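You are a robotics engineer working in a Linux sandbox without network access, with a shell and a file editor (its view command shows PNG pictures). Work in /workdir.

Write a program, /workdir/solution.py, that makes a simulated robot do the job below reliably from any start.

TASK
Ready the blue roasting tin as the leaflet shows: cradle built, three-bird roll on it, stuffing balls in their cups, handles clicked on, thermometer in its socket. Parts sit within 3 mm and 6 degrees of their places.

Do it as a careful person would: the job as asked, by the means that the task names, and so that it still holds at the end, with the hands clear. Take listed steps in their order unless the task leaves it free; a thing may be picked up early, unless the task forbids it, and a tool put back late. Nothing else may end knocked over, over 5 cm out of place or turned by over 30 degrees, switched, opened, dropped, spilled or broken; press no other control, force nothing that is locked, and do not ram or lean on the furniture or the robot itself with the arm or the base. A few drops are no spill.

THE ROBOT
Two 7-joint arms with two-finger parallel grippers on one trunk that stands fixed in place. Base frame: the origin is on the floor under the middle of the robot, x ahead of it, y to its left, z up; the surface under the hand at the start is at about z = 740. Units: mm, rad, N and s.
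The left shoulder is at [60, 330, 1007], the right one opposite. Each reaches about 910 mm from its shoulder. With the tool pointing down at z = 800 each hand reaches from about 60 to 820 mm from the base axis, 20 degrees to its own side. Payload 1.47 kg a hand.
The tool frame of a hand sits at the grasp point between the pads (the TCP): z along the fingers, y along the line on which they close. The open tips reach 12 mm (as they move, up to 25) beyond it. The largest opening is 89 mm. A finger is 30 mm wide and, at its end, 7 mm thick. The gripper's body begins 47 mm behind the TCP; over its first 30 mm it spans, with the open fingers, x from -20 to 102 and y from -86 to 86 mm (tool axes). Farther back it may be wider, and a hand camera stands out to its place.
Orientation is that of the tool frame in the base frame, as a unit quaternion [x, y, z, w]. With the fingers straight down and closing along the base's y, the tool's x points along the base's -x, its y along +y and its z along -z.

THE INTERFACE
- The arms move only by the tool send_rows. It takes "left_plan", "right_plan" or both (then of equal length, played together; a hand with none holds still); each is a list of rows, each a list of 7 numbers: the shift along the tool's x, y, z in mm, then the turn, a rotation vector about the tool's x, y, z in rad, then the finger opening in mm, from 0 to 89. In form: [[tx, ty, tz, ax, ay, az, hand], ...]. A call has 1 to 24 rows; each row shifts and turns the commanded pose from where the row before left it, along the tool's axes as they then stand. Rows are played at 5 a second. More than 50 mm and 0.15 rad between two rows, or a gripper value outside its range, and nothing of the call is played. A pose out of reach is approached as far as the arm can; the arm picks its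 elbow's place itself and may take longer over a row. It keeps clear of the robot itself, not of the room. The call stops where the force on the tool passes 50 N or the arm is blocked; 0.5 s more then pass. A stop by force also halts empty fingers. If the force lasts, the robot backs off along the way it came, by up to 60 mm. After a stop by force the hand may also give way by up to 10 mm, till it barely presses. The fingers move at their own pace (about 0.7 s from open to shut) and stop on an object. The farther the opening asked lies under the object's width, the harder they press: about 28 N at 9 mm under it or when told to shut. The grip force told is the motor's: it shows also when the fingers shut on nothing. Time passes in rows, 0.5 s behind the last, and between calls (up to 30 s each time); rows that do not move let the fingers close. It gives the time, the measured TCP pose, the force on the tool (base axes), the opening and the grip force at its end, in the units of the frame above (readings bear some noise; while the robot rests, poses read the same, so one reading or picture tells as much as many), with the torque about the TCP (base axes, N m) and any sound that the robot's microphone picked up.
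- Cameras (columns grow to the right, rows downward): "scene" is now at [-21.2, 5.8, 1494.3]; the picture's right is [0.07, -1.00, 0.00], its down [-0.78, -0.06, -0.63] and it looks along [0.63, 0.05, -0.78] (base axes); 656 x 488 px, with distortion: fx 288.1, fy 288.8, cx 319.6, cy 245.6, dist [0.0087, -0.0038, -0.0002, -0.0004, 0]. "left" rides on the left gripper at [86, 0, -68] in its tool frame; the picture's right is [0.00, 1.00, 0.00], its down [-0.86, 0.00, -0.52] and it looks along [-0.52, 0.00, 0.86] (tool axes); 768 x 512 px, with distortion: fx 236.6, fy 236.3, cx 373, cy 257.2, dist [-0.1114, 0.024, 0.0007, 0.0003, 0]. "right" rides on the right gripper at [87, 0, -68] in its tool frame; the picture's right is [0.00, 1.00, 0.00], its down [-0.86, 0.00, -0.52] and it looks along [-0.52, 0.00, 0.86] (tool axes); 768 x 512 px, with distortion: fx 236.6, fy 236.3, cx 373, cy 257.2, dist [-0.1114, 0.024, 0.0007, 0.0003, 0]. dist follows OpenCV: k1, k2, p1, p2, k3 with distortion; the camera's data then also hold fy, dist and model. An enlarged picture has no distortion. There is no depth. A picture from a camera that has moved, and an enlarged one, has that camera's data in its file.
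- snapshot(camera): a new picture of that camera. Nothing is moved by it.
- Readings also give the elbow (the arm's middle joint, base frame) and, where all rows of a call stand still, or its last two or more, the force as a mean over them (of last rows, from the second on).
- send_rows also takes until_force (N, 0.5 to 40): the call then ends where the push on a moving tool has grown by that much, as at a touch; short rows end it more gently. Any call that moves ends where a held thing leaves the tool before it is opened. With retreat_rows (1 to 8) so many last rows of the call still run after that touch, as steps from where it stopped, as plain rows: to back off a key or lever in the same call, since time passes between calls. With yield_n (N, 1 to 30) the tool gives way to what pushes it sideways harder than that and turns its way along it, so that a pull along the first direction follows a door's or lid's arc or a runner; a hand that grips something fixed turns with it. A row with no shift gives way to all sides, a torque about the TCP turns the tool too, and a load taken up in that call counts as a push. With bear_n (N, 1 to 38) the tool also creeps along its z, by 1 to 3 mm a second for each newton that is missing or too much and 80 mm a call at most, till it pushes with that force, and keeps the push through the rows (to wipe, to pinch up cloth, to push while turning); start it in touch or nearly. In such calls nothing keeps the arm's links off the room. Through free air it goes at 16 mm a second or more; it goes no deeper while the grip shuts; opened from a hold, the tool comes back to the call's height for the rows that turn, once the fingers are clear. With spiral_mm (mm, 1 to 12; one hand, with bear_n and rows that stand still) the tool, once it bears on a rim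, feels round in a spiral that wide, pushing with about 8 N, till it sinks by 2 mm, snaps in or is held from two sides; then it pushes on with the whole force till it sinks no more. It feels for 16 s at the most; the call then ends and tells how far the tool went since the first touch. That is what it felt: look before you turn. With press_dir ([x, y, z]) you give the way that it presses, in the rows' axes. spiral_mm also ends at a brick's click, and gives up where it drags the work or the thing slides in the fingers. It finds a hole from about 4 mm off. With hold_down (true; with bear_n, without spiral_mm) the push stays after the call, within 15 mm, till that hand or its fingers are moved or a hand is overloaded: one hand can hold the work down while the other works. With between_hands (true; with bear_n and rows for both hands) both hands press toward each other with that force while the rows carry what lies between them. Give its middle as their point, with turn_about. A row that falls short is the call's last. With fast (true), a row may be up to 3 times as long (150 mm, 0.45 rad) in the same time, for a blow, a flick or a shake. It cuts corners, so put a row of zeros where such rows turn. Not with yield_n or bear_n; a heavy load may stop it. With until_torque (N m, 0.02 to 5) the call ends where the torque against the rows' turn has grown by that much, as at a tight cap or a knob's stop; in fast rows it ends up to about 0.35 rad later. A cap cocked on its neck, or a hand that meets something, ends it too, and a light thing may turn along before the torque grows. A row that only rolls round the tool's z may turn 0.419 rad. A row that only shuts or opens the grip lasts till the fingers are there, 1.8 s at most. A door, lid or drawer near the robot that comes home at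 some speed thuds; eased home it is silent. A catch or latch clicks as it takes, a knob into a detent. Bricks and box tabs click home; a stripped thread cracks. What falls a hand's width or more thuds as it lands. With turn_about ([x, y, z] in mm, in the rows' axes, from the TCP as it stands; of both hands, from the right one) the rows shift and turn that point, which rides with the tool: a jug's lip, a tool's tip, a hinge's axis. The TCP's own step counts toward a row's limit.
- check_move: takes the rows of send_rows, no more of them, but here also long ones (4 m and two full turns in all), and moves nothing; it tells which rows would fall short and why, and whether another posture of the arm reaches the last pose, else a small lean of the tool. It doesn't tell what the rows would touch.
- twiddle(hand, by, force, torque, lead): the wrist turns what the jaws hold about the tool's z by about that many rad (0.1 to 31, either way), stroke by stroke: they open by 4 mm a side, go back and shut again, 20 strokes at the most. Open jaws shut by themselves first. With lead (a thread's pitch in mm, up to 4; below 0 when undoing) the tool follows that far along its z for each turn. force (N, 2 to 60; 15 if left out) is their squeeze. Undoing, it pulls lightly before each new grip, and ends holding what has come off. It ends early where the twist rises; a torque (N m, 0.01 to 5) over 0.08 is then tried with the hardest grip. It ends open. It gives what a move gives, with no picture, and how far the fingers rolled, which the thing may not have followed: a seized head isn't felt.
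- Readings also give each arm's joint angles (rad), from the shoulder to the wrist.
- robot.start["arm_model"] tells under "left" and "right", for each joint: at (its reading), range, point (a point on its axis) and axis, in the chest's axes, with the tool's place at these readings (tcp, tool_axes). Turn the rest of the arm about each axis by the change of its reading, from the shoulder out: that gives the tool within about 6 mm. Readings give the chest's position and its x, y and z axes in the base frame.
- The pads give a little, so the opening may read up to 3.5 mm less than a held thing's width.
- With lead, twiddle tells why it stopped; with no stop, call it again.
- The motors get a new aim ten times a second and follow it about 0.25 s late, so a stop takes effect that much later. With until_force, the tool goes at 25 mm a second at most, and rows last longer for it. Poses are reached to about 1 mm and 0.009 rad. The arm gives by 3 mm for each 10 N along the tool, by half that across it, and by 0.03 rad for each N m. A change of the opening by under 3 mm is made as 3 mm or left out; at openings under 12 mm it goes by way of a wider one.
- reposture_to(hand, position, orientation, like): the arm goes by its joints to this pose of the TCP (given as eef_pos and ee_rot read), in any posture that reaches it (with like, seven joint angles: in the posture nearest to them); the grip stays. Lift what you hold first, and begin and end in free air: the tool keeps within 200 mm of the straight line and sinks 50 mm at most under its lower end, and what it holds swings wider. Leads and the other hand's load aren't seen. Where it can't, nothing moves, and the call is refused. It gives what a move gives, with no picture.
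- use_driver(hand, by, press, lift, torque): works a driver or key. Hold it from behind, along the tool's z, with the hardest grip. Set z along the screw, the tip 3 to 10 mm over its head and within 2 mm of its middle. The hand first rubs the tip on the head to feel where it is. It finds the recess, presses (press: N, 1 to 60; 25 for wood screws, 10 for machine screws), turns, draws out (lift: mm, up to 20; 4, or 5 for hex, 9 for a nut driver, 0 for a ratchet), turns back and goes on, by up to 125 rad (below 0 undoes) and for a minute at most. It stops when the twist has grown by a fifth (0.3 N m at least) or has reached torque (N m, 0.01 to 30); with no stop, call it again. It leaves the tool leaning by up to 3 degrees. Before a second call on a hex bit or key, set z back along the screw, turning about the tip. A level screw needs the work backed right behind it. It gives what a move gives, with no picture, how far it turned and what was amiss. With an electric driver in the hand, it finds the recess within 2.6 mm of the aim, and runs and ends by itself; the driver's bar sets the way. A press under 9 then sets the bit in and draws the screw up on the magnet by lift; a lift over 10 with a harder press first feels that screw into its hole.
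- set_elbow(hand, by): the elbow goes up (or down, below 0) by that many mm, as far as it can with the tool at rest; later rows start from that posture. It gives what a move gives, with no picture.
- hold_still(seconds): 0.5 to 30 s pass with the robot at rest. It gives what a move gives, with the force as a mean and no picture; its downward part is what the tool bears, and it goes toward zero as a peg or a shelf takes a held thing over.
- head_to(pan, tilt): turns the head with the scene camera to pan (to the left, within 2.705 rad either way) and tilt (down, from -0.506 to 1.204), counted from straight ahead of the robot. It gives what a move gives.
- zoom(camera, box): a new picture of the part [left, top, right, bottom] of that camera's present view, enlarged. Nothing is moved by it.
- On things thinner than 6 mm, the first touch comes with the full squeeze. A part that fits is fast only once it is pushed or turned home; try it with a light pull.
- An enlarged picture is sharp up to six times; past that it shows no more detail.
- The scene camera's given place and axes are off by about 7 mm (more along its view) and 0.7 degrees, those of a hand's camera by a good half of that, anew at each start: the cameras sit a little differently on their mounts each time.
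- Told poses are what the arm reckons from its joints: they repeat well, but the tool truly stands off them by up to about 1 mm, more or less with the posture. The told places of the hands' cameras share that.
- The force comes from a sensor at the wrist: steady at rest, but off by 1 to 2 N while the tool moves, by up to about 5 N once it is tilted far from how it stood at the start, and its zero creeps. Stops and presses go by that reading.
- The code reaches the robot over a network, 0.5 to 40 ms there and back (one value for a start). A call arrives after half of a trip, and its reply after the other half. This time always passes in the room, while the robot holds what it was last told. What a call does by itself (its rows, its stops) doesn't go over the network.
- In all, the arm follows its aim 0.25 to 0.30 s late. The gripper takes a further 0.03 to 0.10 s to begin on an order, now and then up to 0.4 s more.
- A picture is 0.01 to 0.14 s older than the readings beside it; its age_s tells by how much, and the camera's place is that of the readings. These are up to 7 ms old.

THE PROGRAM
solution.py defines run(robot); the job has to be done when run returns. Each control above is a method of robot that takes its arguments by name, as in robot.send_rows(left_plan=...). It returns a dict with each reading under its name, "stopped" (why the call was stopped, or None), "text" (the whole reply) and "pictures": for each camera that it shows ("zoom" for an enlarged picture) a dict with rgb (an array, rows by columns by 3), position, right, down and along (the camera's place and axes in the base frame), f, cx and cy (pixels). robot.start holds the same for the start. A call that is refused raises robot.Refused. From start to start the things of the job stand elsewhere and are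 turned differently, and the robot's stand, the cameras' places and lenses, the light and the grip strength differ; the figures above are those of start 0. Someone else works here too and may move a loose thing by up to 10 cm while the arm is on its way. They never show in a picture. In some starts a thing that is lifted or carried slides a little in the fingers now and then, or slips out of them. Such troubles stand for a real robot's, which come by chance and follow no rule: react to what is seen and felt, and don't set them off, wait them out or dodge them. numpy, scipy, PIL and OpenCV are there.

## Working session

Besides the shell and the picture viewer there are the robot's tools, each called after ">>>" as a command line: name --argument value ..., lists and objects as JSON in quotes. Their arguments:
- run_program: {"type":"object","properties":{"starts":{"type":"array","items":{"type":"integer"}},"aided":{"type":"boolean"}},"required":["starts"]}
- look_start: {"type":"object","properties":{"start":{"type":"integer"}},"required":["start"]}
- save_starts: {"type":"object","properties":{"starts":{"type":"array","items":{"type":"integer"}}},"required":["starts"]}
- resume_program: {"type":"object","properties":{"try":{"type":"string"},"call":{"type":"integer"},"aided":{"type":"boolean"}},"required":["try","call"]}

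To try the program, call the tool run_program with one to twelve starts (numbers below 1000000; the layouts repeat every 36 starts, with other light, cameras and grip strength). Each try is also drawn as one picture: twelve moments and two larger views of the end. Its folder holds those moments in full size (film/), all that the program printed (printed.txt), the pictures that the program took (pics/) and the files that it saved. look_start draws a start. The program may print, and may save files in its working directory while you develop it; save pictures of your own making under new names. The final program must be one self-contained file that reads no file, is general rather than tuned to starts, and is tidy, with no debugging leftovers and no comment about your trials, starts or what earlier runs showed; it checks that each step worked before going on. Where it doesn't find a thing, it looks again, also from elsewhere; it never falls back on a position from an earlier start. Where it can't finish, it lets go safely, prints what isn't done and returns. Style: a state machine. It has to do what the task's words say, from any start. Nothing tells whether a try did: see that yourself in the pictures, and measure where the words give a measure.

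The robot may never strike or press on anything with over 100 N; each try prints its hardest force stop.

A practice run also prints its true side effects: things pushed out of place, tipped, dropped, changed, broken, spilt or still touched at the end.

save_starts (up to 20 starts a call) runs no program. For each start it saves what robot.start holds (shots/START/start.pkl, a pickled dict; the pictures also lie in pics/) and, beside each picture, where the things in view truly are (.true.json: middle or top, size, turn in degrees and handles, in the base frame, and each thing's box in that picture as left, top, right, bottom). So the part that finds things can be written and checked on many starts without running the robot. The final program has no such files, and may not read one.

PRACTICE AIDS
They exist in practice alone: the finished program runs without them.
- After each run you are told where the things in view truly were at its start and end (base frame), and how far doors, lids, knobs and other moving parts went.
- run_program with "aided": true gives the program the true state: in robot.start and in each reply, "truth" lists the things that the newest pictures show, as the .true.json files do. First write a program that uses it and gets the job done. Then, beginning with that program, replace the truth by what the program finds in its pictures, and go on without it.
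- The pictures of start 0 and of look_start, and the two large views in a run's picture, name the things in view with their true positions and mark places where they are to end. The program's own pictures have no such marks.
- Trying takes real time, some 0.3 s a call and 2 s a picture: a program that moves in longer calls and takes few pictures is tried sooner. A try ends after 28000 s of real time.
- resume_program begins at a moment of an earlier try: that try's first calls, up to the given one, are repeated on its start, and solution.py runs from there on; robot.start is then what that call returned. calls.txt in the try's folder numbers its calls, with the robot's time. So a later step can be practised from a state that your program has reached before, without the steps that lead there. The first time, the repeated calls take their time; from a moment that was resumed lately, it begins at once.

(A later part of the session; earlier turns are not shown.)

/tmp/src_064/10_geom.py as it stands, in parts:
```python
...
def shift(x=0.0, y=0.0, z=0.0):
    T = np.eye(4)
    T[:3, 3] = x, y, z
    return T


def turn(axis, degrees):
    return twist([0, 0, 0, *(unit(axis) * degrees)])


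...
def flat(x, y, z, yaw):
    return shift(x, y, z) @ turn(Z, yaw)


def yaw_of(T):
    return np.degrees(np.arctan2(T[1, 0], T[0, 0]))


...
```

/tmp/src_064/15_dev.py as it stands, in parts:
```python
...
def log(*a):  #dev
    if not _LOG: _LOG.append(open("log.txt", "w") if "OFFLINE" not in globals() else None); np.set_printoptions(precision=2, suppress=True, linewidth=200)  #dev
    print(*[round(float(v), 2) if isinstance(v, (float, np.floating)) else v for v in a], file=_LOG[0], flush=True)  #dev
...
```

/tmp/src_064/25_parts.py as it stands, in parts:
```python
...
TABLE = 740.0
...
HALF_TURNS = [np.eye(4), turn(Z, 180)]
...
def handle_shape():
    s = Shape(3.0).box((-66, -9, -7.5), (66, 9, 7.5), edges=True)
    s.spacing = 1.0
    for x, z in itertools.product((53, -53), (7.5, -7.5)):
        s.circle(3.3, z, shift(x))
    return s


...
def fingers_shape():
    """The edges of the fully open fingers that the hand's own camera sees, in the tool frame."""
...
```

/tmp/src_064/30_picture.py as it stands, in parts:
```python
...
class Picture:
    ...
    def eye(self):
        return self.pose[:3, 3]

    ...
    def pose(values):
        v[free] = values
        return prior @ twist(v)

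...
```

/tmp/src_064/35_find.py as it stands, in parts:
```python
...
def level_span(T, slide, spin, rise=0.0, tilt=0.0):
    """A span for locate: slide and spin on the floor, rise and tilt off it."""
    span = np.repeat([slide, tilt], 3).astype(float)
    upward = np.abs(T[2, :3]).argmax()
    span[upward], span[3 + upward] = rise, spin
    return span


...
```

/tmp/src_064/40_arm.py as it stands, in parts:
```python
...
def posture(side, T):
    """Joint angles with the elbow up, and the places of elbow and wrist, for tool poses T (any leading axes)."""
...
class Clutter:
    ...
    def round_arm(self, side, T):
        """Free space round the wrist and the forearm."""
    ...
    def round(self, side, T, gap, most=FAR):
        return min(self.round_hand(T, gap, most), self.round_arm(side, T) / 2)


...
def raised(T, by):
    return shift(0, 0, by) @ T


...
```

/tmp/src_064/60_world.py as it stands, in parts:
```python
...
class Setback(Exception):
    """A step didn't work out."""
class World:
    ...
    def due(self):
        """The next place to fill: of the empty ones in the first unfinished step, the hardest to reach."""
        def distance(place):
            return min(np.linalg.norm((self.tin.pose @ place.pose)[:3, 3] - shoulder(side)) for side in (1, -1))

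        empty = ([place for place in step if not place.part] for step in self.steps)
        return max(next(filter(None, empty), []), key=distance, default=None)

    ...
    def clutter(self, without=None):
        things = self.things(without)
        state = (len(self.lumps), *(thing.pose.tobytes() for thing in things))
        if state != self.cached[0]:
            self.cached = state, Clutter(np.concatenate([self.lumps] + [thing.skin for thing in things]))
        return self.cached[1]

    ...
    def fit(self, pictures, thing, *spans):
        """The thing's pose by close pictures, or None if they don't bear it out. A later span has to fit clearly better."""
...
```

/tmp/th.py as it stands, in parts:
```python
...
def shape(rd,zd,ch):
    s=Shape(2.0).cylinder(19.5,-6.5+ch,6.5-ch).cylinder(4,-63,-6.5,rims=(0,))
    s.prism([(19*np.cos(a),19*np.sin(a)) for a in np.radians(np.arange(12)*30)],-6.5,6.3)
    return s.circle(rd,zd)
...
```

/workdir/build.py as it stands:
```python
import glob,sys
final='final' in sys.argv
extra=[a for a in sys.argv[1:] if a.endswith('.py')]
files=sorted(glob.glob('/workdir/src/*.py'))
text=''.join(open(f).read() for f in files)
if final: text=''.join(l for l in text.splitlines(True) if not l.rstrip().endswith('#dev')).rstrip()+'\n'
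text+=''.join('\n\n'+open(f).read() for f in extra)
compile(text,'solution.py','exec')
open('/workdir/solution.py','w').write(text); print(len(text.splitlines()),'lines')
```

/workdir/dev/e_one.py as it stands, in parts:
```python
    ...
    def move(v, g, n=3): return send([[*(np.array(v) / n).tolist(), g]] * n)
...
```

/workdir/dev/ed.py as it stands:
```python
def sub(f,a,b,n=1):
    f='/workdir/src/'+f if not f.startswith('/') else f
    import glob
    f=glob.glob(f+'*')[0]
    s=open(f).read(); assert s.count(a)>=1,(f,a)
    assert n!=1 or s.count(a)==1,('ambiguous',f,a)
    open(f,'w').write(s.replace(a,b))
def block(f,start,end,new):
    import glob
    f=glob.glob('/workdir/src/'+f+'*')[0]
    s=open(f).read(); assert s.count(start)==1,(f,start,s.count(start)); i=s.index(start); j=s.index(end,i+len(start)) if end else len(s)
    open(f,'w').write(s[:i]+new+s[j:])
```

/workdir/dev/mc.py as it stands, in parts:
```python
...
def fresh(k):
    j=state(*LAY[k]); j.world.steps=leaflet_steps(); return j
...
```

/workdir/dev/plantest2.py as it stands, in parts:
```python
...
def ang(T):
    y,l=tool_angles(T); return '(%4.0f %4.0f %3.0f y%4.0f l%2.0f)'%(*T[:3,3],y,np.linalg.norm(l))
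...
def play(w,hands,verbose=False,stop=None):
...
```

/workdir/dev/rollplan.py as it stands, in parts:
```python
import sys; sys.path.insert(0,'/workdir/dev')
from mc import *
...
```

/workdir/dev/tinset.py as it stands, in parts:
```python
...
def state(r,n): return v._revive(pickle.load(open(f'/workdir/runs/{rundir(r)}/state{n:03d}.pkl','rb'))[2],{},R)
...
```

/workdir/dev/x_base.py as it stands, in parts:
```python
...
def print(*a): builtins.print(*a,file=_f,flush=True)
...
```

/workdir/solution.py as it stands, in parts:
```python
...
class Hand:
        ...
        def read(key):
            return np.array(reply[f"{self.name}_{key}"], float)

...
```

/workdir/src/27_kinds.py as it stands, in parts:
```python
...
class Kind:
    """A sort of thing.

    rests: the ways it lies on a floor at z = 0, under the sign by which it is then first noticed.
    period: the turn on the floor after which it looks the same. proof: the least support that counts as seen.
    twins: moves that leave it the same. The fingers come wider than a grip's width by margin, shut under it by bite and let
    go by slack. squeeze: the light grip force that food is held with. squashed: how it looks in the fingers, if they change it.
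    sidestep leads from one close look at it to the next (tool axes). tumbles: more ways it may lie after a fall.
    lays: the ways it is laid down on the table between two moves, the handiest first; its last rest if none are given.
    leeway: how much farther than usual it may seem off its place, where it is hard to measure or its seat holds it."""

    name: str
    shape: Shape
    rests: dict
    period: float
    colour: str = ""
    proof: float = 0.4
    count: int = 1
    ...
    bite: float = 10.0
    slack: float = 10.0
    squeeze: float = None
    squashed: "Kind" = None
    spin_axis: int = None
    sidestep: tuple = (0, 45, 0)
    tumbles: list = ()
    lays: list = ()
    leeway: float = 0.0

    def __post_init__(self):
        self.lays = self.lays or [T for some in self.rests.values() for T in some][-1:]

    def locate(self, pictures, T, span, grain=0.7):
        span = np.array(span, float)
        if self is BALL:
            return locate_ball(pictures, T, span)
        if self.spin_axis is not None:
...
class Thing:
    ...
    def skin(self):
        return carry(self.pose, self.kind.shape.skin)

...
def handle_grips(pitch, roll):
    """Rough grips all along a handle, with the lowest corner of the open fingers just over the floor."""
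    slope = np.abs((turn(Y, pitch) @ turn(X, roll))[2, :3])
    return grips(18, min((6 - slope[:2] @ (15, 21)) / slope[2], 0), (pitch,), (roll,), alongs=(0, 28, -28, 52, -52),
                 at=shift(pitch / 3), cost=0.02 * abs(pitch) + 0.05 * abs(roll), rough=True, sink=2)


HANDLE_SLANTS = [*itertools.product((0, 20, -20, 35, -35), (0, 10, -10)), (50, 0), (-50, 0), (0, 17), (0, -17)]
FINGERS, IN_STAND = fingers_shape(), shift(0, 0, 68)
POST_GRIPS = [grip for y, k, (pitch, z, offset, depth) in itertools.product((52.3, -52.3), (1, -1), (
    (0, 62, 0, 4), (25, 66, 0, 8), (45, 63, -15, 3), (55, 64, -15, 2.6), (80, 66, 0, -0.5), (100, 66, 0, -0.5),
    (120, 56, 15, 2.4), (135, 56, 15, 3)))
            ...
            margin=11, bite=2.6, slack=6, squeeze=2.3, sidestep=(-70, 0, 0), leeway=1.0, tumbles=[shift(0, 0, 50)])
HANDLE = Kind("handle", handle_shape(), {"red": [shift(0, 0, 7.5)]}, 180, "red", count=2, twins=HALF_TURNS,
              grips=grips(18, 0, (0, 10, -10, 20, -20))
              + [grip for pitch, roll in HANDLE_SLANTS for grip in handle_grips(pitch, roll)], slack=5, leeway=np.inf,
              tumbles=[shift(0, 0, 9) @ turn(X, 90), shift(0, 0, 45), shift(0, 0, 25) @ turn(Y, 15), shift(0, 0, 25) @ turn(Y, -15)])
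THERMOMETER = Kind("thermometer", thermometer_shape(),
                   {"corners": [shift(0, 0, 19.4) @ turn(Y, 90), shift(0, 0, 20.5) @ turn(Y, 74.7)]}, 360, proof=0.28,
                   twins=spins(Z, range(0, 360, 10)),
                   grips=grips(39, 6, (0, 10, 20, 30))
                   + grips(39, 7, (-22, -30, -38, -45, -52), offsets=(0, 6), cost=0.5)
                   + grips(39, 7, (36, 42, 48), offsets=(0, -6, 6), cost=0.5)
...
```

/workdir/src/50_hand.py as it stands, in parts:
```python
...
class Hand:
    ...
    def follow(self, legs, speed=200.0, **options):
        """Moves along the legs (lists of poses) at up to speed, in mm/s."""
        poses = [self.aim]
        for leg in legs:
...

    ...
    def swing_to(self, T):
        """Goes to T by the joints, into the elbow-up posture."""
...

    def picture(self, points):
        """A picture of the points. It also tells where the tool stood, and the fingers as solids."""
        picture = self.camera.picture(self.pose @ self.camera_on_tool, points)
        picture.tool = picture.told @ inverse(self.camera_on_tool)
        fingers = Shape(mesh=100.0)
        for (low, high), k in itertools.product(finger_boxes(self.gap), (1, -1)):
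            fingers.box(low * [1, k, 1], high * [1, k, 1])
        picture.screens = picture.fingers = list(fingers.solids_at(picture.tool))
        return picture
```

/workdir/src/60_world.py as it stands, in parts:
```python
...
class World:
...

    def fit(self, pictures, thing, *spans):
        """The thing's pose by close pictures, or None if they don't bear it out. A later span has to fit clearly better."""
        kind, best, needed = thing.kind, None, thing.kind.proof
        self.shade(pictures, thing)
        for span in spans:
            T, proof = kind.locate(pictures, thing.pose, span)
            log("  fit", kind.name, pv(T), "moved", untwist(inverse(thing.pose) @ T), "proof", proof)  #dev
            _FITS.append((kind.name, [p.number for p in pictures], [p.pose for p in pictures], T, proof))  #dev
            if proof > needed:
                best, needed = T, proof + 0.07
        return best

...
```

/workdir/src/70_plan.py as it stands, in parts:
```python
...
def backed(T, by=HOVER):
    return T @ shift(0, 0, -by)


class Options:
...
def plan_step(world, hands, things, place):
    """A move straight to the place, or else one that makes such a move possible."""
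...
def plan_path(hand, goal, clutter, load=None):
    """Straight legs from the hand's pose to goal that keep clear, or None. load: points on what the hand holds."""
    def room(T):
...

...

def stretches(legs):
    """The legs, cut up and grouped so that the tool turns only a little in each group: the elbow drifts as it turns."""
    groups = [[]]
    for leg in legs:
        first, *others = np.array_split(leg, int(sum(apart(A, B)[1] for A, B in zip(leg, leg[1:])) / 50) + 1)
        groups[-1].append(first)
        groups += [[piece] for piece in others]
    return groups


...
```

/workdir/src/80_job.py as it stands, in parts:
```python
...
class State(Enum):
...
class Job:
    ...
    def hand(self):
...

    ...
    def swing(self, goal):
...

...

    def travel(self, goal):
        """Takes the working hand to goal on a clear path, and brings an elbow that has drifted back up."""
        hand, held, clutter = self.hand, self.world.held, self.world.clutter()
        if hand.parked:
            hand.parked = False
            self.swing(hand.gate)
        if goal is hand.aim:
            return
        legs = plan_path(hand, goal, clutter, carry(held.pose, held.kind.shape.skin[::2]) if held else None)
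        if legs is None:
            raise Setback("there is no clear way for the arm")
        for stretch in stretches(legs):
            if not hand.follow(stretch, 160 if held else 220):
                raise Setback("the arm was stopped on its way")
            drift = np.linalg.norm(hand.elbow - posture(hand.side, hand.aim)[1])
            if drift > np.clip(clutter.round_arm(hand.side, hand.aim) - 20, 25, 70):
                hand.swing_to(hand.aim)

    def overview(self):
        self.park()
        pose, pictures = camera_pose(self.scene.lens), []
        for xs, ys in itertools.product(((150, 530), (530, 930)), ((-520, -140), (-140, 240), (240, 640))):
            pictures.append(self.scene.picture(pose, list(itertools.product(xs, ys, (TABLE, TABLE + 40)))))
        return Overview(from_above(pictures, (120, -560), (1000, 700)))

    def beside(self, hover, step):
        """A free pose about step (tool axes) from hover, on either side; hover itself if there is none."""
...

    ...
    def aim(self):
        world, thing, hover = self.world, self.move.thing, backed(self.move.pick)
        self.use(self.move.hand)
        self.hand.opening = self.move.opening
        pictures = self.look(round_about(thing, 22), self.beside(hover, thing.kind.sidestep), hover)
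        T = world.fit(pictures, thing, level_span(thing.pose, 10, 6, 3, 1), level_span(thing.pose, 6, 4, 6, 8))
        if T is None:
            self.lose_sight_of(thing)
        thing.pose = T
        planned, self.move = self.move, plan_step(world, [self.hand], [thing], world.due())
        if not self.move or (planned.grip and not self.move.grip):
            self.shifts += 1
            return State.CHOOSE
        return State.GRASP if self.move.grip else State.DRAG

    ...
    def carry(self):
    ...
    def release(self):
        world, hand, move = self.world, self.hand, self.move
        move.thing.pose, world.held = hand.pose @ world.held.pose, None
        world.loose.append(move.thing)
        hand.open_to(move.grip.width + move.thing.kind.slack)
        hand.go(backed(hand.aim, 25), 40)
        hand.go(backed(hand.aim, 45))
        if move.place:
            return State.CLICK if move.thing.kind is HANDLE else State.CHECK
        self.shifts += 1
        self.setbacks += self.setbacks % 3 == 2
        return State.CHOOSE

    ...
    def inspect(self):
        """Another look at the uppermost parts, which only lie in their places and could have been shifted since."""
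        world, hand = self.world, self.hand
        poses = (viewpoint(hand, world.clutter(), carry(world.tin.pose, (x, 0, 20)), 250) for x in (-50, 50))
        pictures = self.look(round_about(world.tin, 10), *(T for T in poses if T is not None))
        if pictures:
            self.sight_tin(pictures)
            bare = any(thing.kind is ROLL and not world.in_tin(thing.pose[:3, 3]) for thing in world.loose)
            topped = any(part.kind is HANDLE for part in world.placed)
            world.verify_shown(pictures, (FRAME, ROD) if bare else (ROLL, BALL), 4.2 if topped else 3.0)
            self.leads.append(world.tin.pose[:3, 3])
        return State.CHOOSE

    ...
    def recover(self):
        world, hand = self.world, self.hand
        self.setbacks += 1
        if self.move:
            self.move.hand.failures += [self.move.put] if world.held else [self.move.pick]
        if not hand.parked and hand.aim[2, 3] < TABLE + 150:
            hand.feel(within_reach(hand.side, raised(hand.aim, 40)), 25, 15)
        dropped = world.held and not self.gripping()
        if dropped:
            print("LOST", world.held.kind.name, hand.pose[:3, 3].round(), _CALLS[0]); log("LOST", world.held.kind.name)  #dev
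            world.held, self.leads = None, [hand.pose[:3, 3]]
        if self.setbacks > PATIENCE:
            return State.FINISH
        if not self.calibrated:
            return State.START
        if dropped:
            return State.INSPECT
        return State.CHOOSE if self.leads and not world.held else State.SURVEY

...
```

View /workdir/m1.png

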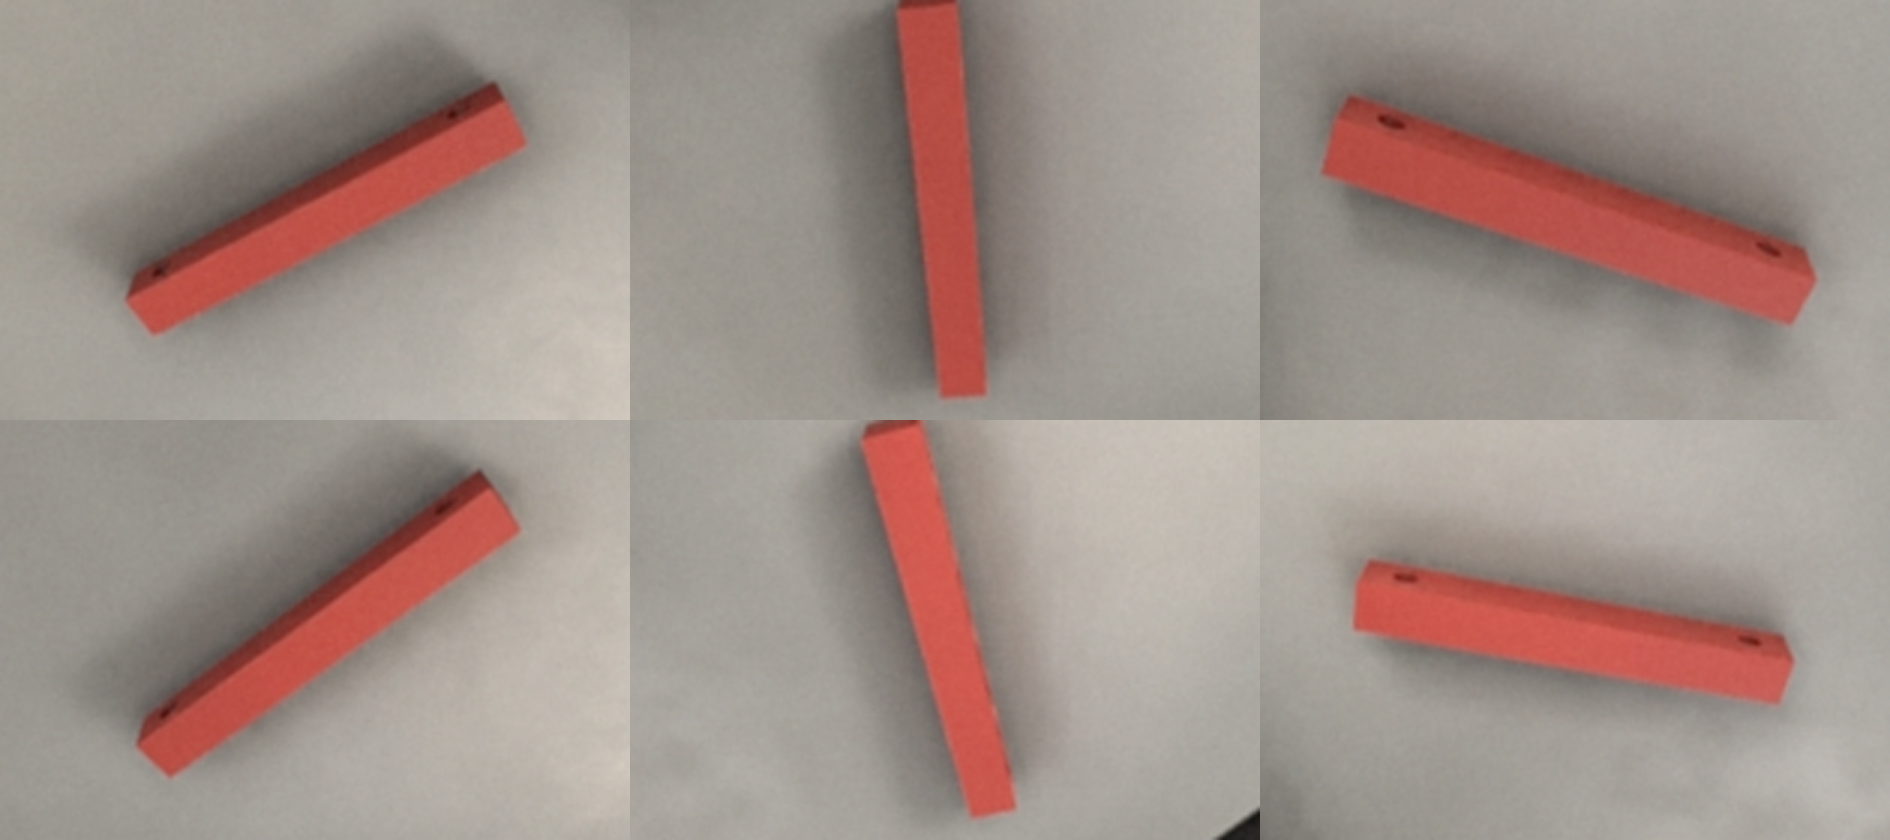

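```bash
cd /workdir && cat > /tmp/p.py <<'EOF'
import sys; sys.path.insert(0,'/workdir/dev')
from ed import *
block('27','HANDLE = Kind("handle"','THERMOMETER = Kind(','''HANDLE = Kind("handle", handle_shape(), {"red": [FACE_UP]}, 180, "red", 0.5, count=2, twins=HALF_TURNS,
              grips=grips(18, 0, (0, 10, -10, 20, -20)) + grips(15, -2.5, (0, 8, -8), at=turn(X, 90), rough=True)
              + [grip for pitch, roll in HANDLE_SLANTS for grip in handle_grips(pitch, roll)],
              slack=5, leeway=np.inf, lays=[FACE_UP, ABOUT_TO_FALL_FACE_UP], alike=[turn(X, 90)],
              tumbles=[shift(0, 0, 9) @ turn(X, 90), *(shift(0, 0, z) @ turn(Y, tilt) for z, tilt in ((45, 0), (25, 15), (25, -15)))])
''')
sub('27','''FINGERS, IN_STAND = fingers_shape(), shift(0, 0, 68)
''','''FINGERS, IN_STAND = fingers_shape(), shift(0, 0, 68)
FACE_UP, ABOUT_TO_FALL_FACE_UP = shift(0, 0, 7.5), shift(0, 0, 13) @ turn(X, 40)
''')
sub('27','''    leeway: how much farther''','''    alike: turns after which it looks much the same from above.
    leeway: how much farther''')
sub('27','''    leeway: float = 0.0
''','''    alike: list = ()
    leeway: float = 0.0
''')
sub('60','''    def fit(self, pictures, thing, *spans):
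        """The thing's pose by close pictures, or None if they don't bear it out. A later span has to fit clearly better."""
''','''    def fit(self, pictures, thing, *spans, turns=()):
        """The thing's pose by close pictures, or None if they don't bear it out.

        A later span, or the thing after one of the turns, has to fit clearly better."""
''')
sub('60','''        for span in spans:
            T, proof = kind.locate(pictures, thing.pose, span)
''','''        for way, span in itertools.product((np.eye(4), *turns), spans):
            T, proof = kind.locate(pictures, thing.pose @ way, (np.reshape(span, (2, 3)) @ np.abs(way[:3, :3]).round()).ravel())
''')
sub('80','''        T = world.fit(pictures, thing, level_span(thing.pose, 10, 6, 3, 1), level_span(thing.pose, 6, 4, 6, 8))
''','''        spans = level_span(thing.pose, 10, 6, 3, 1), level_span(thing.pose, 6, 4, 6, 8)
        T = world.fit(pictures, thing, *spans, turns=thing.kind.alike)
''')
sub('80','''            return State.CLICK if move.thing.kind is HANDLE else State.CHECK
''','''            return State.CLICK if move.thing.kind is HANDLE else State.CHECK
        if move.thing.kind is HANDLE:
            move.thing.pose = flat(*move.thing.pose[:2, 3], TABLE, yaw_of(move.thing.pose)) @ FACE_UP
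''')
sub('80','''        if dropped:
            return State.INSPECT
''','''        if dropped:
            return State.INSPECT
        if world.held and slipping:
            return State.CARRY
''')
sub('80','''        world, hand = self.world, self.hand
        self.setbacks += 1
''','''        world, hand, slipping = self.world, self.hand, "left the tool" in (self.hand.stopped or "")
        self.setbacks += 1
''')
EOF
python3 /tmp/p.py; grep -n "stopped" src/*.py | grep -v "#dev" | cut -c1-150; grep -h "stopped in" runs/064_start40/log.txt | grep -v "as much as was asked" | cut -c1-400 | sed 's/ q \[[^]]*\]//' | head; n=$(grep -n "SETBACK" runs/064_start40/log.txt | head -1 | cut -d: -f1);  sed -n "$((n-14)),$((n+2))p" runs/064_start40/log.txt | cut -c1-330
```

```text
src/50_hand.py:73:        self.stopped = reply["stopped"]
src/50_hand.py:92:            if self.stopped:
src/50_hand.py:95:            if self.stopped or "until_force" not in options:
src/50_hand.py:97:            if self.stopped:
src/50_hand.py:171:        self.aim = self.pose if self.stopped else T
src/50_hand.py:172:        return not self.stopped
src/80_job.py:86:            raise Setback("the arm was stopped on its way")
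src/80_job.py:107:                raise Setback("the arm was stopped on its way")
src/80_job.py:334:        if move.grip.sink and not hand.stopped:
src/80_job.py:477:        """Lowers the held part from above by depth; where it is stopped, tries again to the side. True if it had to."""
src/80_job.py:568:        world, hand, slipping = self.world, self.hand, "left the tool" in (self.hand.stopped or "")
    l t 1083.8 [709.83 227.03 846.1 ] e [ 26.09  -1.39 -14.51  -0.12  -0.09   0.69] F [ 0.3 -0.1  0.9] M [ 0.07  0.07 -0.06] gap 49.9 0.1 stopped in row 13 (left hand): the arm was blocked; the commanded pose is now the measured the left forearm leant on something, up to 28 N | stops so far: 1
    l t 1076.7 [563.86 109.06 927.86] e [ 0.55  0.35 -0.34 -0.   -0.12  0.22] F [0.1 0.  0.8] M [-0.02  0.01 -0.02] gap 28.1 0.0 q [0.264 0.304 0.169 1.775 -0.058 1.068 0.452]  
    zoom 178 [237, 63, 634, 327]
  fit tin (565.2 59.5 740.1 yaw -89.9 z -0.002 0.001 1.000) moved [-0.31  0.44  0.1   0.1  -0.07 -0.02] proof 0.62
  fit handle (563.7 154.3 826.7 yaw 0.1 z 0.000 0.000 1.000) moved [-1.1  -0.01  0.    0.    0.    0.05] proof 0.72
  fit handle (564.3 153.9 828.9 yaw -0.1 z -0.010 0.019 1.000) moved [-0.48 -0.43  2.18 -1.08 -0.54 -0.16] proof 0.74
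placed handle [-1.1  -0.01  0.    0.    0.    0.05]
== CHOOSE
checkpoint 85 call 642
move left thermometer (717.0 175.1 774.9 yaw -80.8 z 0.131 -0.793 -0.595) -> (557.6 -83.1 834.7 yaw -119.9 z 0.307 0.534 -0.788) True
== AIM
play 10 {}
    l t 1080.7 [631.95 166.24 890.45] e [ 0.41 -0.41  0.67 -0.21 -0.06  0.09] F [ 0.  -0.2  0.8] M [ 0.05  0.03 -0.01] gap 49.9 0.0 q [-0.134 0.426 0.332 1.808 0.389 0.826 -0.756]  
play 15 {}
    l t 1083.8 [709.83 227.03 846.1 ] e [ 26.09  -1.39 -14.51  -0.12  -0.09   0.69] F [ 0.3 -0.1  0.9] M [ 0.07  0.07 -0.06] gap 49.9 0.1 q [-0.527 0.876 0.602 1.497 0.620 0.923 -1.941] stopped in row 13 (left hand): the arm was blocked; the commanded pose is now the measured the left forearm leant on something, up to 28 N | sto
SETBACK the arm was stopped on its way
== RECOVER
checkpoint 86 call 644
```

```bash
cd /workdir && grep -h "^room\|^leaflet" runs/064_start40/log.txt | tail -3; grep -n "def room_shape" -A14 src/25_parts.py; grep -n "def leaflet_shape" -A12 src/25_parts.py; n=$(grep -n "SETBACK" runs/064_start40/log.txt | head -1 | cut -d: -f1);  sed -n "$((n+2)),$((n+45))p" runs/064_start40/log.txt | grep -v "zoom\|^play\|in view" | sed 's/ e \[[^]]*\]//' | cut -c1-200; grep -l "leant on\|struck\|was blocked" runs/0[3-6]*/log.txt
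```

```text
room (193.4 516.6 740.0 yaw 0.0 z 0.000 0.000 1.000) 0.72
leaflet (783.0 89.6 740.0 yaw 0.0 z 0.000 0.000 1.000) 0.88
leaflet (783.0 89.6 740.0 yaw -0.0 z 0.000 0.000 1.000) 0.89
121:def room_shape():
122-    """Origin on the table's near left corner; its skin is the side wall with the window sill, and the back wall."""
123-    s = Shape(6.0).line([(0, -900, 0), (0, 0, 0), (807, 0, 0), (807, -200, 0)])
124-    s.skin = (Shape(mesh=16.0).prism([(-400, 0), (807, 0), (807, 0.1)], 0, 640).box((-400, -68, 225), (365, 0, 255))
125-              .prism([(807, 0), (807, -1000), (807.1, 0)], 0, 400)).skin
126-    return s
127-
128-
105:def leaflet_shape():
106-    """Origin in the middle of the lower edge; the board leans back toward +x."""
107-    board = Shape(5.0, 12.0).box((0, -210, 0), (1, 210, 305), turn(Y, 17.5), edges=True)
108-    return board.line([(0, -200, 9), (0, 200, 9)], turn(Y, 17.5))
109-
110-
111-def fingers_shape():
112-    """The edges of the fully open fingers that the hand's own camera sees, in the tool frame."""
113-    s = Shape(1.0)
114-    for ends, k in itertools.product((((15, 46.7, 10.3), (15, 50.6, 10.3)), ((12, 44.7, 10.8), (-12, 44.7, 10.8)),
115-                                      ((15, 52, 11), (15, 52, -1)), ((15, 44.3, 8), (15, 44.3, -24)),
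116-                                      ((9, 57.35, 0), (9, 57.55, -22))), (1, -1)):
117-        s.line(np.multiply(ends, (1, k, 1)))
checkpoint 86 call 644
    l t 1086.1 [709.23 227.33 886.11] F [ 0.1 -0.2  0.8] M [ 0.06  0.05 -0.04] gap 49.9 0.0 q [-0.541 0.805 0.616 1.503 0.623 0.967 -1.892]  the left forearm leant on something, up to 8 N | stops so f
== SURVEY
    l t 1088.7 [619.87 214.83 986.45] F [ 0.1 -0.2  0.8] M [ 0.05  0.05 -0.02] gap 49.9 0.1 q [-0.360 0.265 0.443 1.770 0.426 1.049 -0.888]  stops so far: 1
    l t 1091.5 [ 518.66  200.56 1098.46] F [ 0.4 -0.1  0.9] M [-0.02  0.07  0.  ] gap 49.9 0.0 q [-0.183 -0.003 0.461 1.670 -0.002 1.471 0.269]  stops so far: 1
    l t 1093.2 [ 229.75  360.26 1200.66] F [-0.3 -0.2  1.1] M [ 0.02 -0.03 -0.01] gap 49.9 0.1 q [-0.159 -0.859 -0.005 2.016 -0.005 1.979 -0.164]  stops so far: 1
leaflet (783.0 89.6 740.0 yaw -0.0 z 0.000 0.000 1.000) 0.89
== CHOOSE
checkpoint 87 call 654
move left thermometer (717.0 175.1 774.9 yaw -80.8 z 0.131 -0.793 -0.595) -> (557.6 -83.1 834.7 yaw -119.9 z 0.307 0.534 -0.788) True
== AIM
    l t 1097.3 [ 520.06  200.56 1100.96] F [ 0.  -0.1  0.8] M [ 0.01  0.01 -0.01] gap 49.9 0.0 q [0.230 0.003 0.045 1.653 -0.003 1.484 0.276]  stops so far: 1
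    l t 1100.8 [613.46 215.44 958.05] F [-0.1 -0.2  0.9] M [ 0.05  0.02 -0.01] gap 49.9 0.0 q [0.042 0.251 0.005 1.822 0.539 1.030 -0.929]  stops so far: 1
    l t 1103.6 [707.43 230.73 816.  ] F [ 0.  -0.4  0.7] M [ 0.06  0.05 -0.02] gap 49.9 0.1 q [-0.236 0.840 0.178 1.471 0.970 1.058 -2.128]  stops so far: 1
    l t 1104.6 [707.33 230.63 816.2 ] F [ 0.2 -0.3  0.8] M [ 0.08  0.06 -0.04] gap 49.9 0.1 q [-0.234 0.838 0.178 1.471 0.970 1.058 -2.128]  stops so far: 1
  fit thermometer (719.2 165.5 758.7 yaw -78.2 z -0.165 0.986 -0.030) moved [ 1.26 -0.54  0.29 -0.16  0.23  0.  ] proof 0.63
  fit thermometer (719.2 165.5 758.5 yaw -78.3 z -0.165 0.986 -0.031) moved [ 1.38 -0.53  0.24 -0.17  0.27  0.  ] proof 0.63
== GRASP
    l t 1107.5 [712.63 200.43 792.8 ] F [ 0.5 -0.1  1. ] M [ 0.08  0.09 -0.08] gap 49.9 0.2 q [-0.194 0.897 0.199 1.445 0.988 0.995 -2.131]  stops so far: 1
  fit thermometer (718.9 165.5 758.7 yaw -78.2 z -0.165 0.986 -0.030) moved [ 0.    0.29  0.01  0.01 -0.    0.  ] proof 0.52
    l t 1110.4 [717.13 175.13 773.9 ] F [ 0.2 -0.3  0.8] M [ 0.07  0.07 -0.04] gap 49.9 0.0 q [-0.157 0.949 0.216 1.414 0.998 0.948 -2.129]  stops so far: 1
    l t 1111.3 [717.13 175.23 773.9 ] F [ 0.3 -0.4  0.8] M [ 0.09  0.07 -0.05] gap 38.6 23.1 q [-0.157 0.949 0.216 1.414 0.998 0.948 -2.129]  stops so far: 1
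held [-0.41 -0.4   0.04  0.32  0.08 -0.01]
runs/064_start40/log.txt
```

```bash
cd /workdir && python3 build.py >/dev/null; grep -n "left_elbow" runs/064_start40/calls.txt | head -2; head -c 600 runs/064_start40/calls.txt; cat dev/tinset.py | head -20; grep -ln "arm_model" dev/*.py
```

```text
1 3.2 s reposture_to
2 4.9 s reposture_to
3 9.0 s reposture_to
4 10.9 s reposture_to
5 11.0 s zoom
6 11.0 s zoom
7 11.0 s zoom
8 11.1 s zoom
9 11.1 s zoom
10 11.2 s zoom
11 16.1 s reposture_to
12 18.8 s send_rows
13 18.8 s zoom
14 21.5 s send_rows
15 23.9 s send_rows
16 23.9 s zoom
17 26.7 s send_rows
18 29.3 s send_rows
19 31.8 s send_rows
20 34.2 s send_rows
21 34.2 s zoom
22 37.9 s send_rows
23 40.2 s send_rows
24 42.6 s send_rows
25 42.6 s zoom
26 43.7 s send_rows
27 45.5 s reposture_to
28 47.9 s reposture_to
29 51.7 s send_rows
30 51.7 s zoom
31 54.5 s send_rows
32 57.0 s send_rows
33 57.import sys; sys.path.insert(0,'/workdir/dev')
from fits import *
class R: start={}
def state(r,n): return v._revive(pickle.load(open(f'/workdir/runs/{rundir(r)}/state{n:03d}.pkl','rb'))[2],{},R)
def tinset(r,truth):
    L=open(f'/workdir/runs/{rundir(r)}/log.txt').read().split('\n'); F=[f for f in fits(r) if f[0]=='tin']; k=-1; out=[]; cp=None; st=''
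    for l in L:
        if l.startswith('== '): st=l[3:]
        if l.startswith('checkpoint'): cp=int(l.split()[1])
        m=re.match(r' +([lr]) t .* gap ([\d.]+)',l)
        if m: side,gap=m.group(1),float(m.group(2))
        if l.startswith('  fit tin'):
            k+=1
            if st not in('CARRY','CHECK'): continue
            job=state(r,cp+(st=='CHECK')); h=[h for h in job.hands if h.name[0]==side][0]
            p=pic(r,F[k][1][0],F[k][2][0]); p.tool=p.told@inverse(h.camera_on_tool)
            fingers=Shape(mesh=100.0)
            for (low,high),s in itertools.product(finger_boxes(gap),(1,-1)): fingers.box(low*[1,s,1],high*[1,s,1])
            p.fingers=list(fingers.solids_at(p.tool)); job.world.move_tin(truth)
            job.world.shade([p],job.world.tin,job.held if st=='CARRY' else None); p.number=F[k][1][0]; p.fields={}
dev/fk.py
dev/x_base.py
```

```bash
cd /workdir && cat dev/fk.py | head -40; python3 - <<'EOF'
import sys; sys.path.insert(0,'dev'); sys.argv=['x']
from plantest2 import *
j=state('064_start40',86); h=j.hand; w=j.world; cl=w.clutter()
q,el,wr=posture(1,h.pose); print('model',q.round(2),el.round(),wr.round(),'room',cl.round_arm(1,h.pose)); print('actual elbow',h.elbow,h.joints)
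j=state('064_start40',85); h=j.hand; print('before: elbow',h.elbow,posture(1,h.aim)[1].round(),cl.round_arm(1,h.aim))
m=plan_step(j.world,j.hands,[t for t in j.world.loose if t.kind is THERMOMETER],j.world.due())
hover=backed(m.pick); h.opening=m.opening; B=j.beside(hover,THERMOMETER.sidestep)
for T in (m.pick,hover,B): print(ang(T),cl.round_arm(1,T),posture(1,T)[1].round(),posture(1,T)[2].round())
for s in stretches(plan_path(h,B,cl)):
    T=s[-1][-1]; print('stretch end',ang(T),round(cl.round_arm(1,T)),posture(1,T)[1].round())
EOF
```

```text
import sys; sys.path.insert(0,'/workdir/dev')
from tinset import *
_st=pickle.load(open('/workdir/shots/0/start.pkl','rb'))
def fk(name,q):
    am=_st['arm_model'][name]; T=shift(0,0,1007.2); pts=[];axs=[]
    for k in range(7):
        p=np.array(am['point'][k]);a=np.array(am['axis'][k])
        pts.append(carry(T,p)); axs.append(T[:3,:3]@a)
        T=T@shift(*p)@turn(a,np.degrees(q[k]-am['at'][k]))@shift(*-p)
    return np.array(pts),np.array(axs),carry(T,am['tcp'])
if __name__=='__main__':
    job=state('011',25); cl=job.world.clutter()
    for q in ([-0.218,0.997,0.265,1.131,-0.237,0.700,-1.600],[-0.197,1.103,0.255,1.023,-0.241,0.700,-1.606]):
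        P,A,tcp=fk('left',q); print(P[3],P[5],P[6],tcp,A[4],A[5])
        room=job.world.room.skin
        d=link_distance(room,P[5],P[3]); print('seg',d.min(),room[d.argmin()])
        d=link_distance(room,P[5],P[5]+342*A[4]); print('axis',d.min(),room[d.argmin()])
    T=axes_pose(tcp,np.array([0.1,1,0]),np.array([0.4,-0.03,-0.92])); print(posture(1,T), cl.round_arm(1,T))
model [-0.11  0.79  0.    1.46  1.07  1.15 -2.13] [ 303.  356. 1177.] [ 618.  389. 1025.] room 19.21306427797829
actual elbow [ 293.   431.9 1161. ] [-0.53  0.88  0.6   1.5   0.62  0.92 -1.94]
before: elbow [ 190.   286.1 1271. ] [ 184.  275. 1272.] 155.08543991537627
( 717  175 775 y -81 l53) 33.495429118819516 [ 327.  333. 1139.] [627. 335. 957.]
( 708  231 817 y -81 l53) 9.622362205781442 [ 311.  358. 1165.] [617. 391. 998.]
( 708  231 817 y -81 l53) 9.622362205781442 [ 311.  358. 1165.] [617. 391. 998.]
stretch end ( 631  166 891 y -38 l25) 126 [ 221.  305. 1256.]
stretch end ( 708  231 817 y -81 l53) 10 [ 311.  358. 1165.]
```

```bash
cd /workdir && cat > /tmp/p.py <<'EOF'
import sys; sys.path.insert(0,'/workdir/dev')
from ed import *
block('80','    def travel(self, goal):','    def overview(self):','''    def travel(self, goal):
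        """Takes the working hand to goal on a clear path."""
        hand, held, clutter = self.hand, self.world.held, self.world.clutter()
        if hand.parked:
            hand.parked = False
            self.swing(hand.gate)
        if goal is hand.aim:
            return
        legs = plan_path(hand, goal, clutter, carry(held.pose, held.kind.shape.skin[::2]) if held else None)
        if legs is None:
            raise Setback("there is no clear way for the arm")
        for stretch in stretches(legs, 50 if clutter.round_arm(hand.side, goal) > 45 else 25):
            hand.raise_elbow(min(clutter.round_arm(hand.side, T) for leg in stretch for T in leg))
            if not hand.follow(stretch, 160 if held else 220):
                raise Setback("the arm was stopped on its way")
        hand.raise_elbow(clutter.round_arm(hand.side, goal))

''')
sub('50','''    def picture(self, points):
        """A picture of the points. It also''','''    def raise_elbow(self, room):
        """Brings the elbow back up if it has drifted too far for an arm with that much room."""
        if np.linalg.norm(self.elbow - posture(self.side, self.aim)[1]) > np.clip(room - 20, 22, 70):
            log("elbow", room)  #dev
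            self.swing_to(self.aim)

    def picture(self, points):
        """A picture of the points. It also''')
sub('70','''def stretches(legs):
    """The legs, cut up and grouped so that the tool turns only a little in each group: the elbow drifts as it turns."""''','''def stretches(legs, angle):
    """The legs, cut up and grouped so that the tool turns by about angle at most in a group: the elbow drifts as it turns."""''')
sub('70','''zip(leg, leg[1:])) / 50) + 1)''','''zip(leg, leg[1:])) / angle) + 1)''')
EOF
python3 /tmp/p.py; python3 build.py > /dev/null; cat > dev/armroom.py <<'EOF'
import sys; sys.path.insert(0,'/workdir/dev')
import plantest2
from mc import *
orig=plantest2.plan_step; OUT=[]
def spy(w,hands,things,pl):
    m=orig(w,hands,things,pl)
    if m:
        cl=w.clutter(m.thing); r=[min(cl.round_arm(m.hand.side,X) for X in (T,backed(T),raised(T,50))) for T in (m.pick,m.put)]
        if min(r)<35: OUT.append('%s%s(%.0f,%.0f)'%(m.hand.name[0],pl.kind.name[:4],*r))
    return m
plantest2.plan_step=spy
for k in range(int(sys.argv[1]),36,2):
    j=fresh(k); OUT.clear(); T0=time.time(); o=plantest2.play(j.world,list(j.world.hands)); print(k,len(o),' '.join(x for x in o if len(x)>1),'|',' '.join(OUT),round(time.time()-T0),flush=True)
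EOF
(timeout 570 python3 dev/armroom.py 0 > /tmp/a0 & timeout 570 python3 dev/armroom.py 1 > /tmp/a1; wait); sort -n /tmp/a0 /tmp/a1
```

```text
0 21 l>rest93 thermometer:NONE [775. 122. 753.][665. -69. 808.] | lrod(6,127) lrod(5,131) lrod(5,131) lrod(10,135) lrod(12,134) lhand(5,160) lhand(5,158) 26
1 21 l>rest93 l>rest33 | lrod(16,127) lrod(19,131) lrod(34,131) lhand(17,162) lhand(12,72) 21
2 21 l>drag(0,0,83) l>rest34 | lrod(16,127) lrod(17,124) lrod(31,131) lrod(34,134) lhand(1,151) lhand(22,104) lhand(4,151) 32
3 22 l>rest13 l>drag(0,-28,-78) l>rest34 | lrod(10,127) lrod(33,131) lrod(8,134) lrod(7,134) lhand(12,90) lhand(30,110) lhand(14,162) 36
4 21 l>rest43 l>rest34 | lrod(27,127) lrod(33,124) lhand(2,162) lhand(11,141) 23
5 22 l>rest43 l>drag(0,-0,-83) l>rest30 | lrod(12,127) lrod(14,122) lrod(29,131) lhand(13,129) lhand(12,91) lhand(4,135) lther(76,16) 36
6 22 l>rest93 l>drag(2,-0,83) l>rest34 | lhand(20,158) lhand(15,86) lhand(7,160) 39
7 21 l>rest13 l>rest58 | lrod(28,127) lrod(27,131) lhand(14,93) 18
8 20 l>rest93 | lrod(12,127) lrod(15,131) lrod(13,131) lrod(20,116) lrod(22,119) lhand(11,160) lhand(9,134) 16
9 22 l>drag(-0,-0,-83) l>rest13 r>rest27 | lrod(28,127) lrod(32,131) lhand(3,151) lhand(27,80) lhand(14,96) 30
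10 20 l>drag(0,-28,-78) | lrod(17,127) lrod(20,131) lrod(35,131) lhand(5,160) lhand(22,97) lhand(22,162) 27
11 22 l>drag(2,28,78) l>rest13 l>rest31 | lfram(31,183) lrod(21,109) lrod(16,116) lrod(22,109) lrod(24,119) lrod(29,119) lhand(4,160) lhand(11,75) lhand(12,160) 30
12 22 l>drag(-1,-28,-78) l>rest15 l>rest60 | lrod(16,127) lrod(32,131) lrod(12,134) lrod(9,134) lhand(10,151) lhand(15,94) lhand(13,80) 35
13 20 l>rest76 | lrod(13,127) lrod(17,124) lrod(34,131) lrod(29,134) lhand(9,162) lhand(7,92) 17
14 20 l>rest39 | lrod(29,127) lrod(31,131) 19
15 21 l>rest46 l>rest34 | lrod(34,127) lhand(13,162) lhand(20,86) 22
16 21 l>rest97 l>rest33 | lrod(10,127) lrod(20,131) lrod(9,131) lrod(24,134) lrod(29,134) lhand(14,162) lhand(19,158) 23
17 20 l>rest15 | lhand(16,99) 22
18 21 l>rest15 l>rest39 | lhand(21,162) lhand(18,164) 23
19 21 l>rest93 l>rest34 | lhand(8,153) 19
20 23 l>rest97 l>drag(-11,-0,-83) l>rest17 l>rest35 | lfram(17,183) lrod(33,134) lhand(2,72) lhand(15,91) lhand(16,61) 33
21 22 l>rest13 l>drag(0,25,69) l>rest13 | lrod(33,127) lhand(4,164) lhand(31,97) lhand(21,164) 36
22 21 l>rest13 l>rest25 | lrod(21,127) lrod(20,122) lrod(31,131) lhand(32,162) lhand(8,144) 22
23 20 l>rest46 | lrod(22,127) lrod(18,131) lrod(20,131) lhand(15,114) 22
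24 20 l>drag(-0,-0,-83) | lhand(19,162) lhand(14,90) lhand(20,162) 33
25 21 l>drag(2,28,78) l>rest13 | lrod(25,127) lrod(25,131) lrod(29,131) lrod(30,135) lrod(29,134) lhand(5,160) lhand(18,85) lhand(21,114) 27
26 21 l>drag(0,-0,-83) r>rest34 | lrod(28,127) lrod(32,124) lhand(5,160) lhand(19,96) lhand(25,162) 39
27 21 l>rest13 l>rest17 | lrod(22,127) lrod(21,122) lrod(32,134) lhand(17,142) lhand(18,142) lther(108,17) 26
28 20 l>rest97 | lrod(17,127) lrod(25,124) lrod(13,131) lrod(9,134) lrod(4,116) lhand(5,70) 17
29 21 l>rest93 l>rest39 | lrod(16,127) lrod(20,131) lrod(28,134) lrod(26,134) lhand(12,162) lhand(17,134) 21
30 21 l>rest17 r>rest26 | lrod(7,127) lrod(9,131) lrod(7,131) lrod(13,135) lrod(7,134) lhand(11,151) lhand(9,132) 21
31 21 l>rest93 l>rest27 | lhand(14,158) 20
32 21 l>rest17 l>rest25 | lrod(25,127) lrod(24,131) lrod(21,134) lrod(17,134) lhand(29,160) lhand(5,121) 23
33 21 l>rest27 l>rest33 | lrod(18,127) lrod(15,122) lrod(23,131) 28
34 21 l>rest97 l>rest27 | lrod(19,127) lrod(16,131) lrod(8,134) lrod(33,134) lhand(33,162) lhand(17,88) 25
35 22 r>rest113 l>rest73 l>rest35 | lrod(17,127) lrod(21,131) lhand(26,162) lhand(21,132) 27
```

```bash
cd /workdir && wc -l src/*.py && python3 build.py && python3 -c "import ast;ast.parse(open('solution.py').read());print('ok')"
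```

```text
    82 src/10_geom.py
    47 src/15_dev.py
   128 src/20_shape.py
   128 src/25_parts.py
   192 src/27_kinds.py
   210 src/30_picture.py
   205 src/35_find.py
   162 src/40_arm.py
   190 src/50_hand.py
   267 src/60_world.py
   315 src/70_plan.py
   609 src/80_job.py
  2535 total
2535 lines
ok
```

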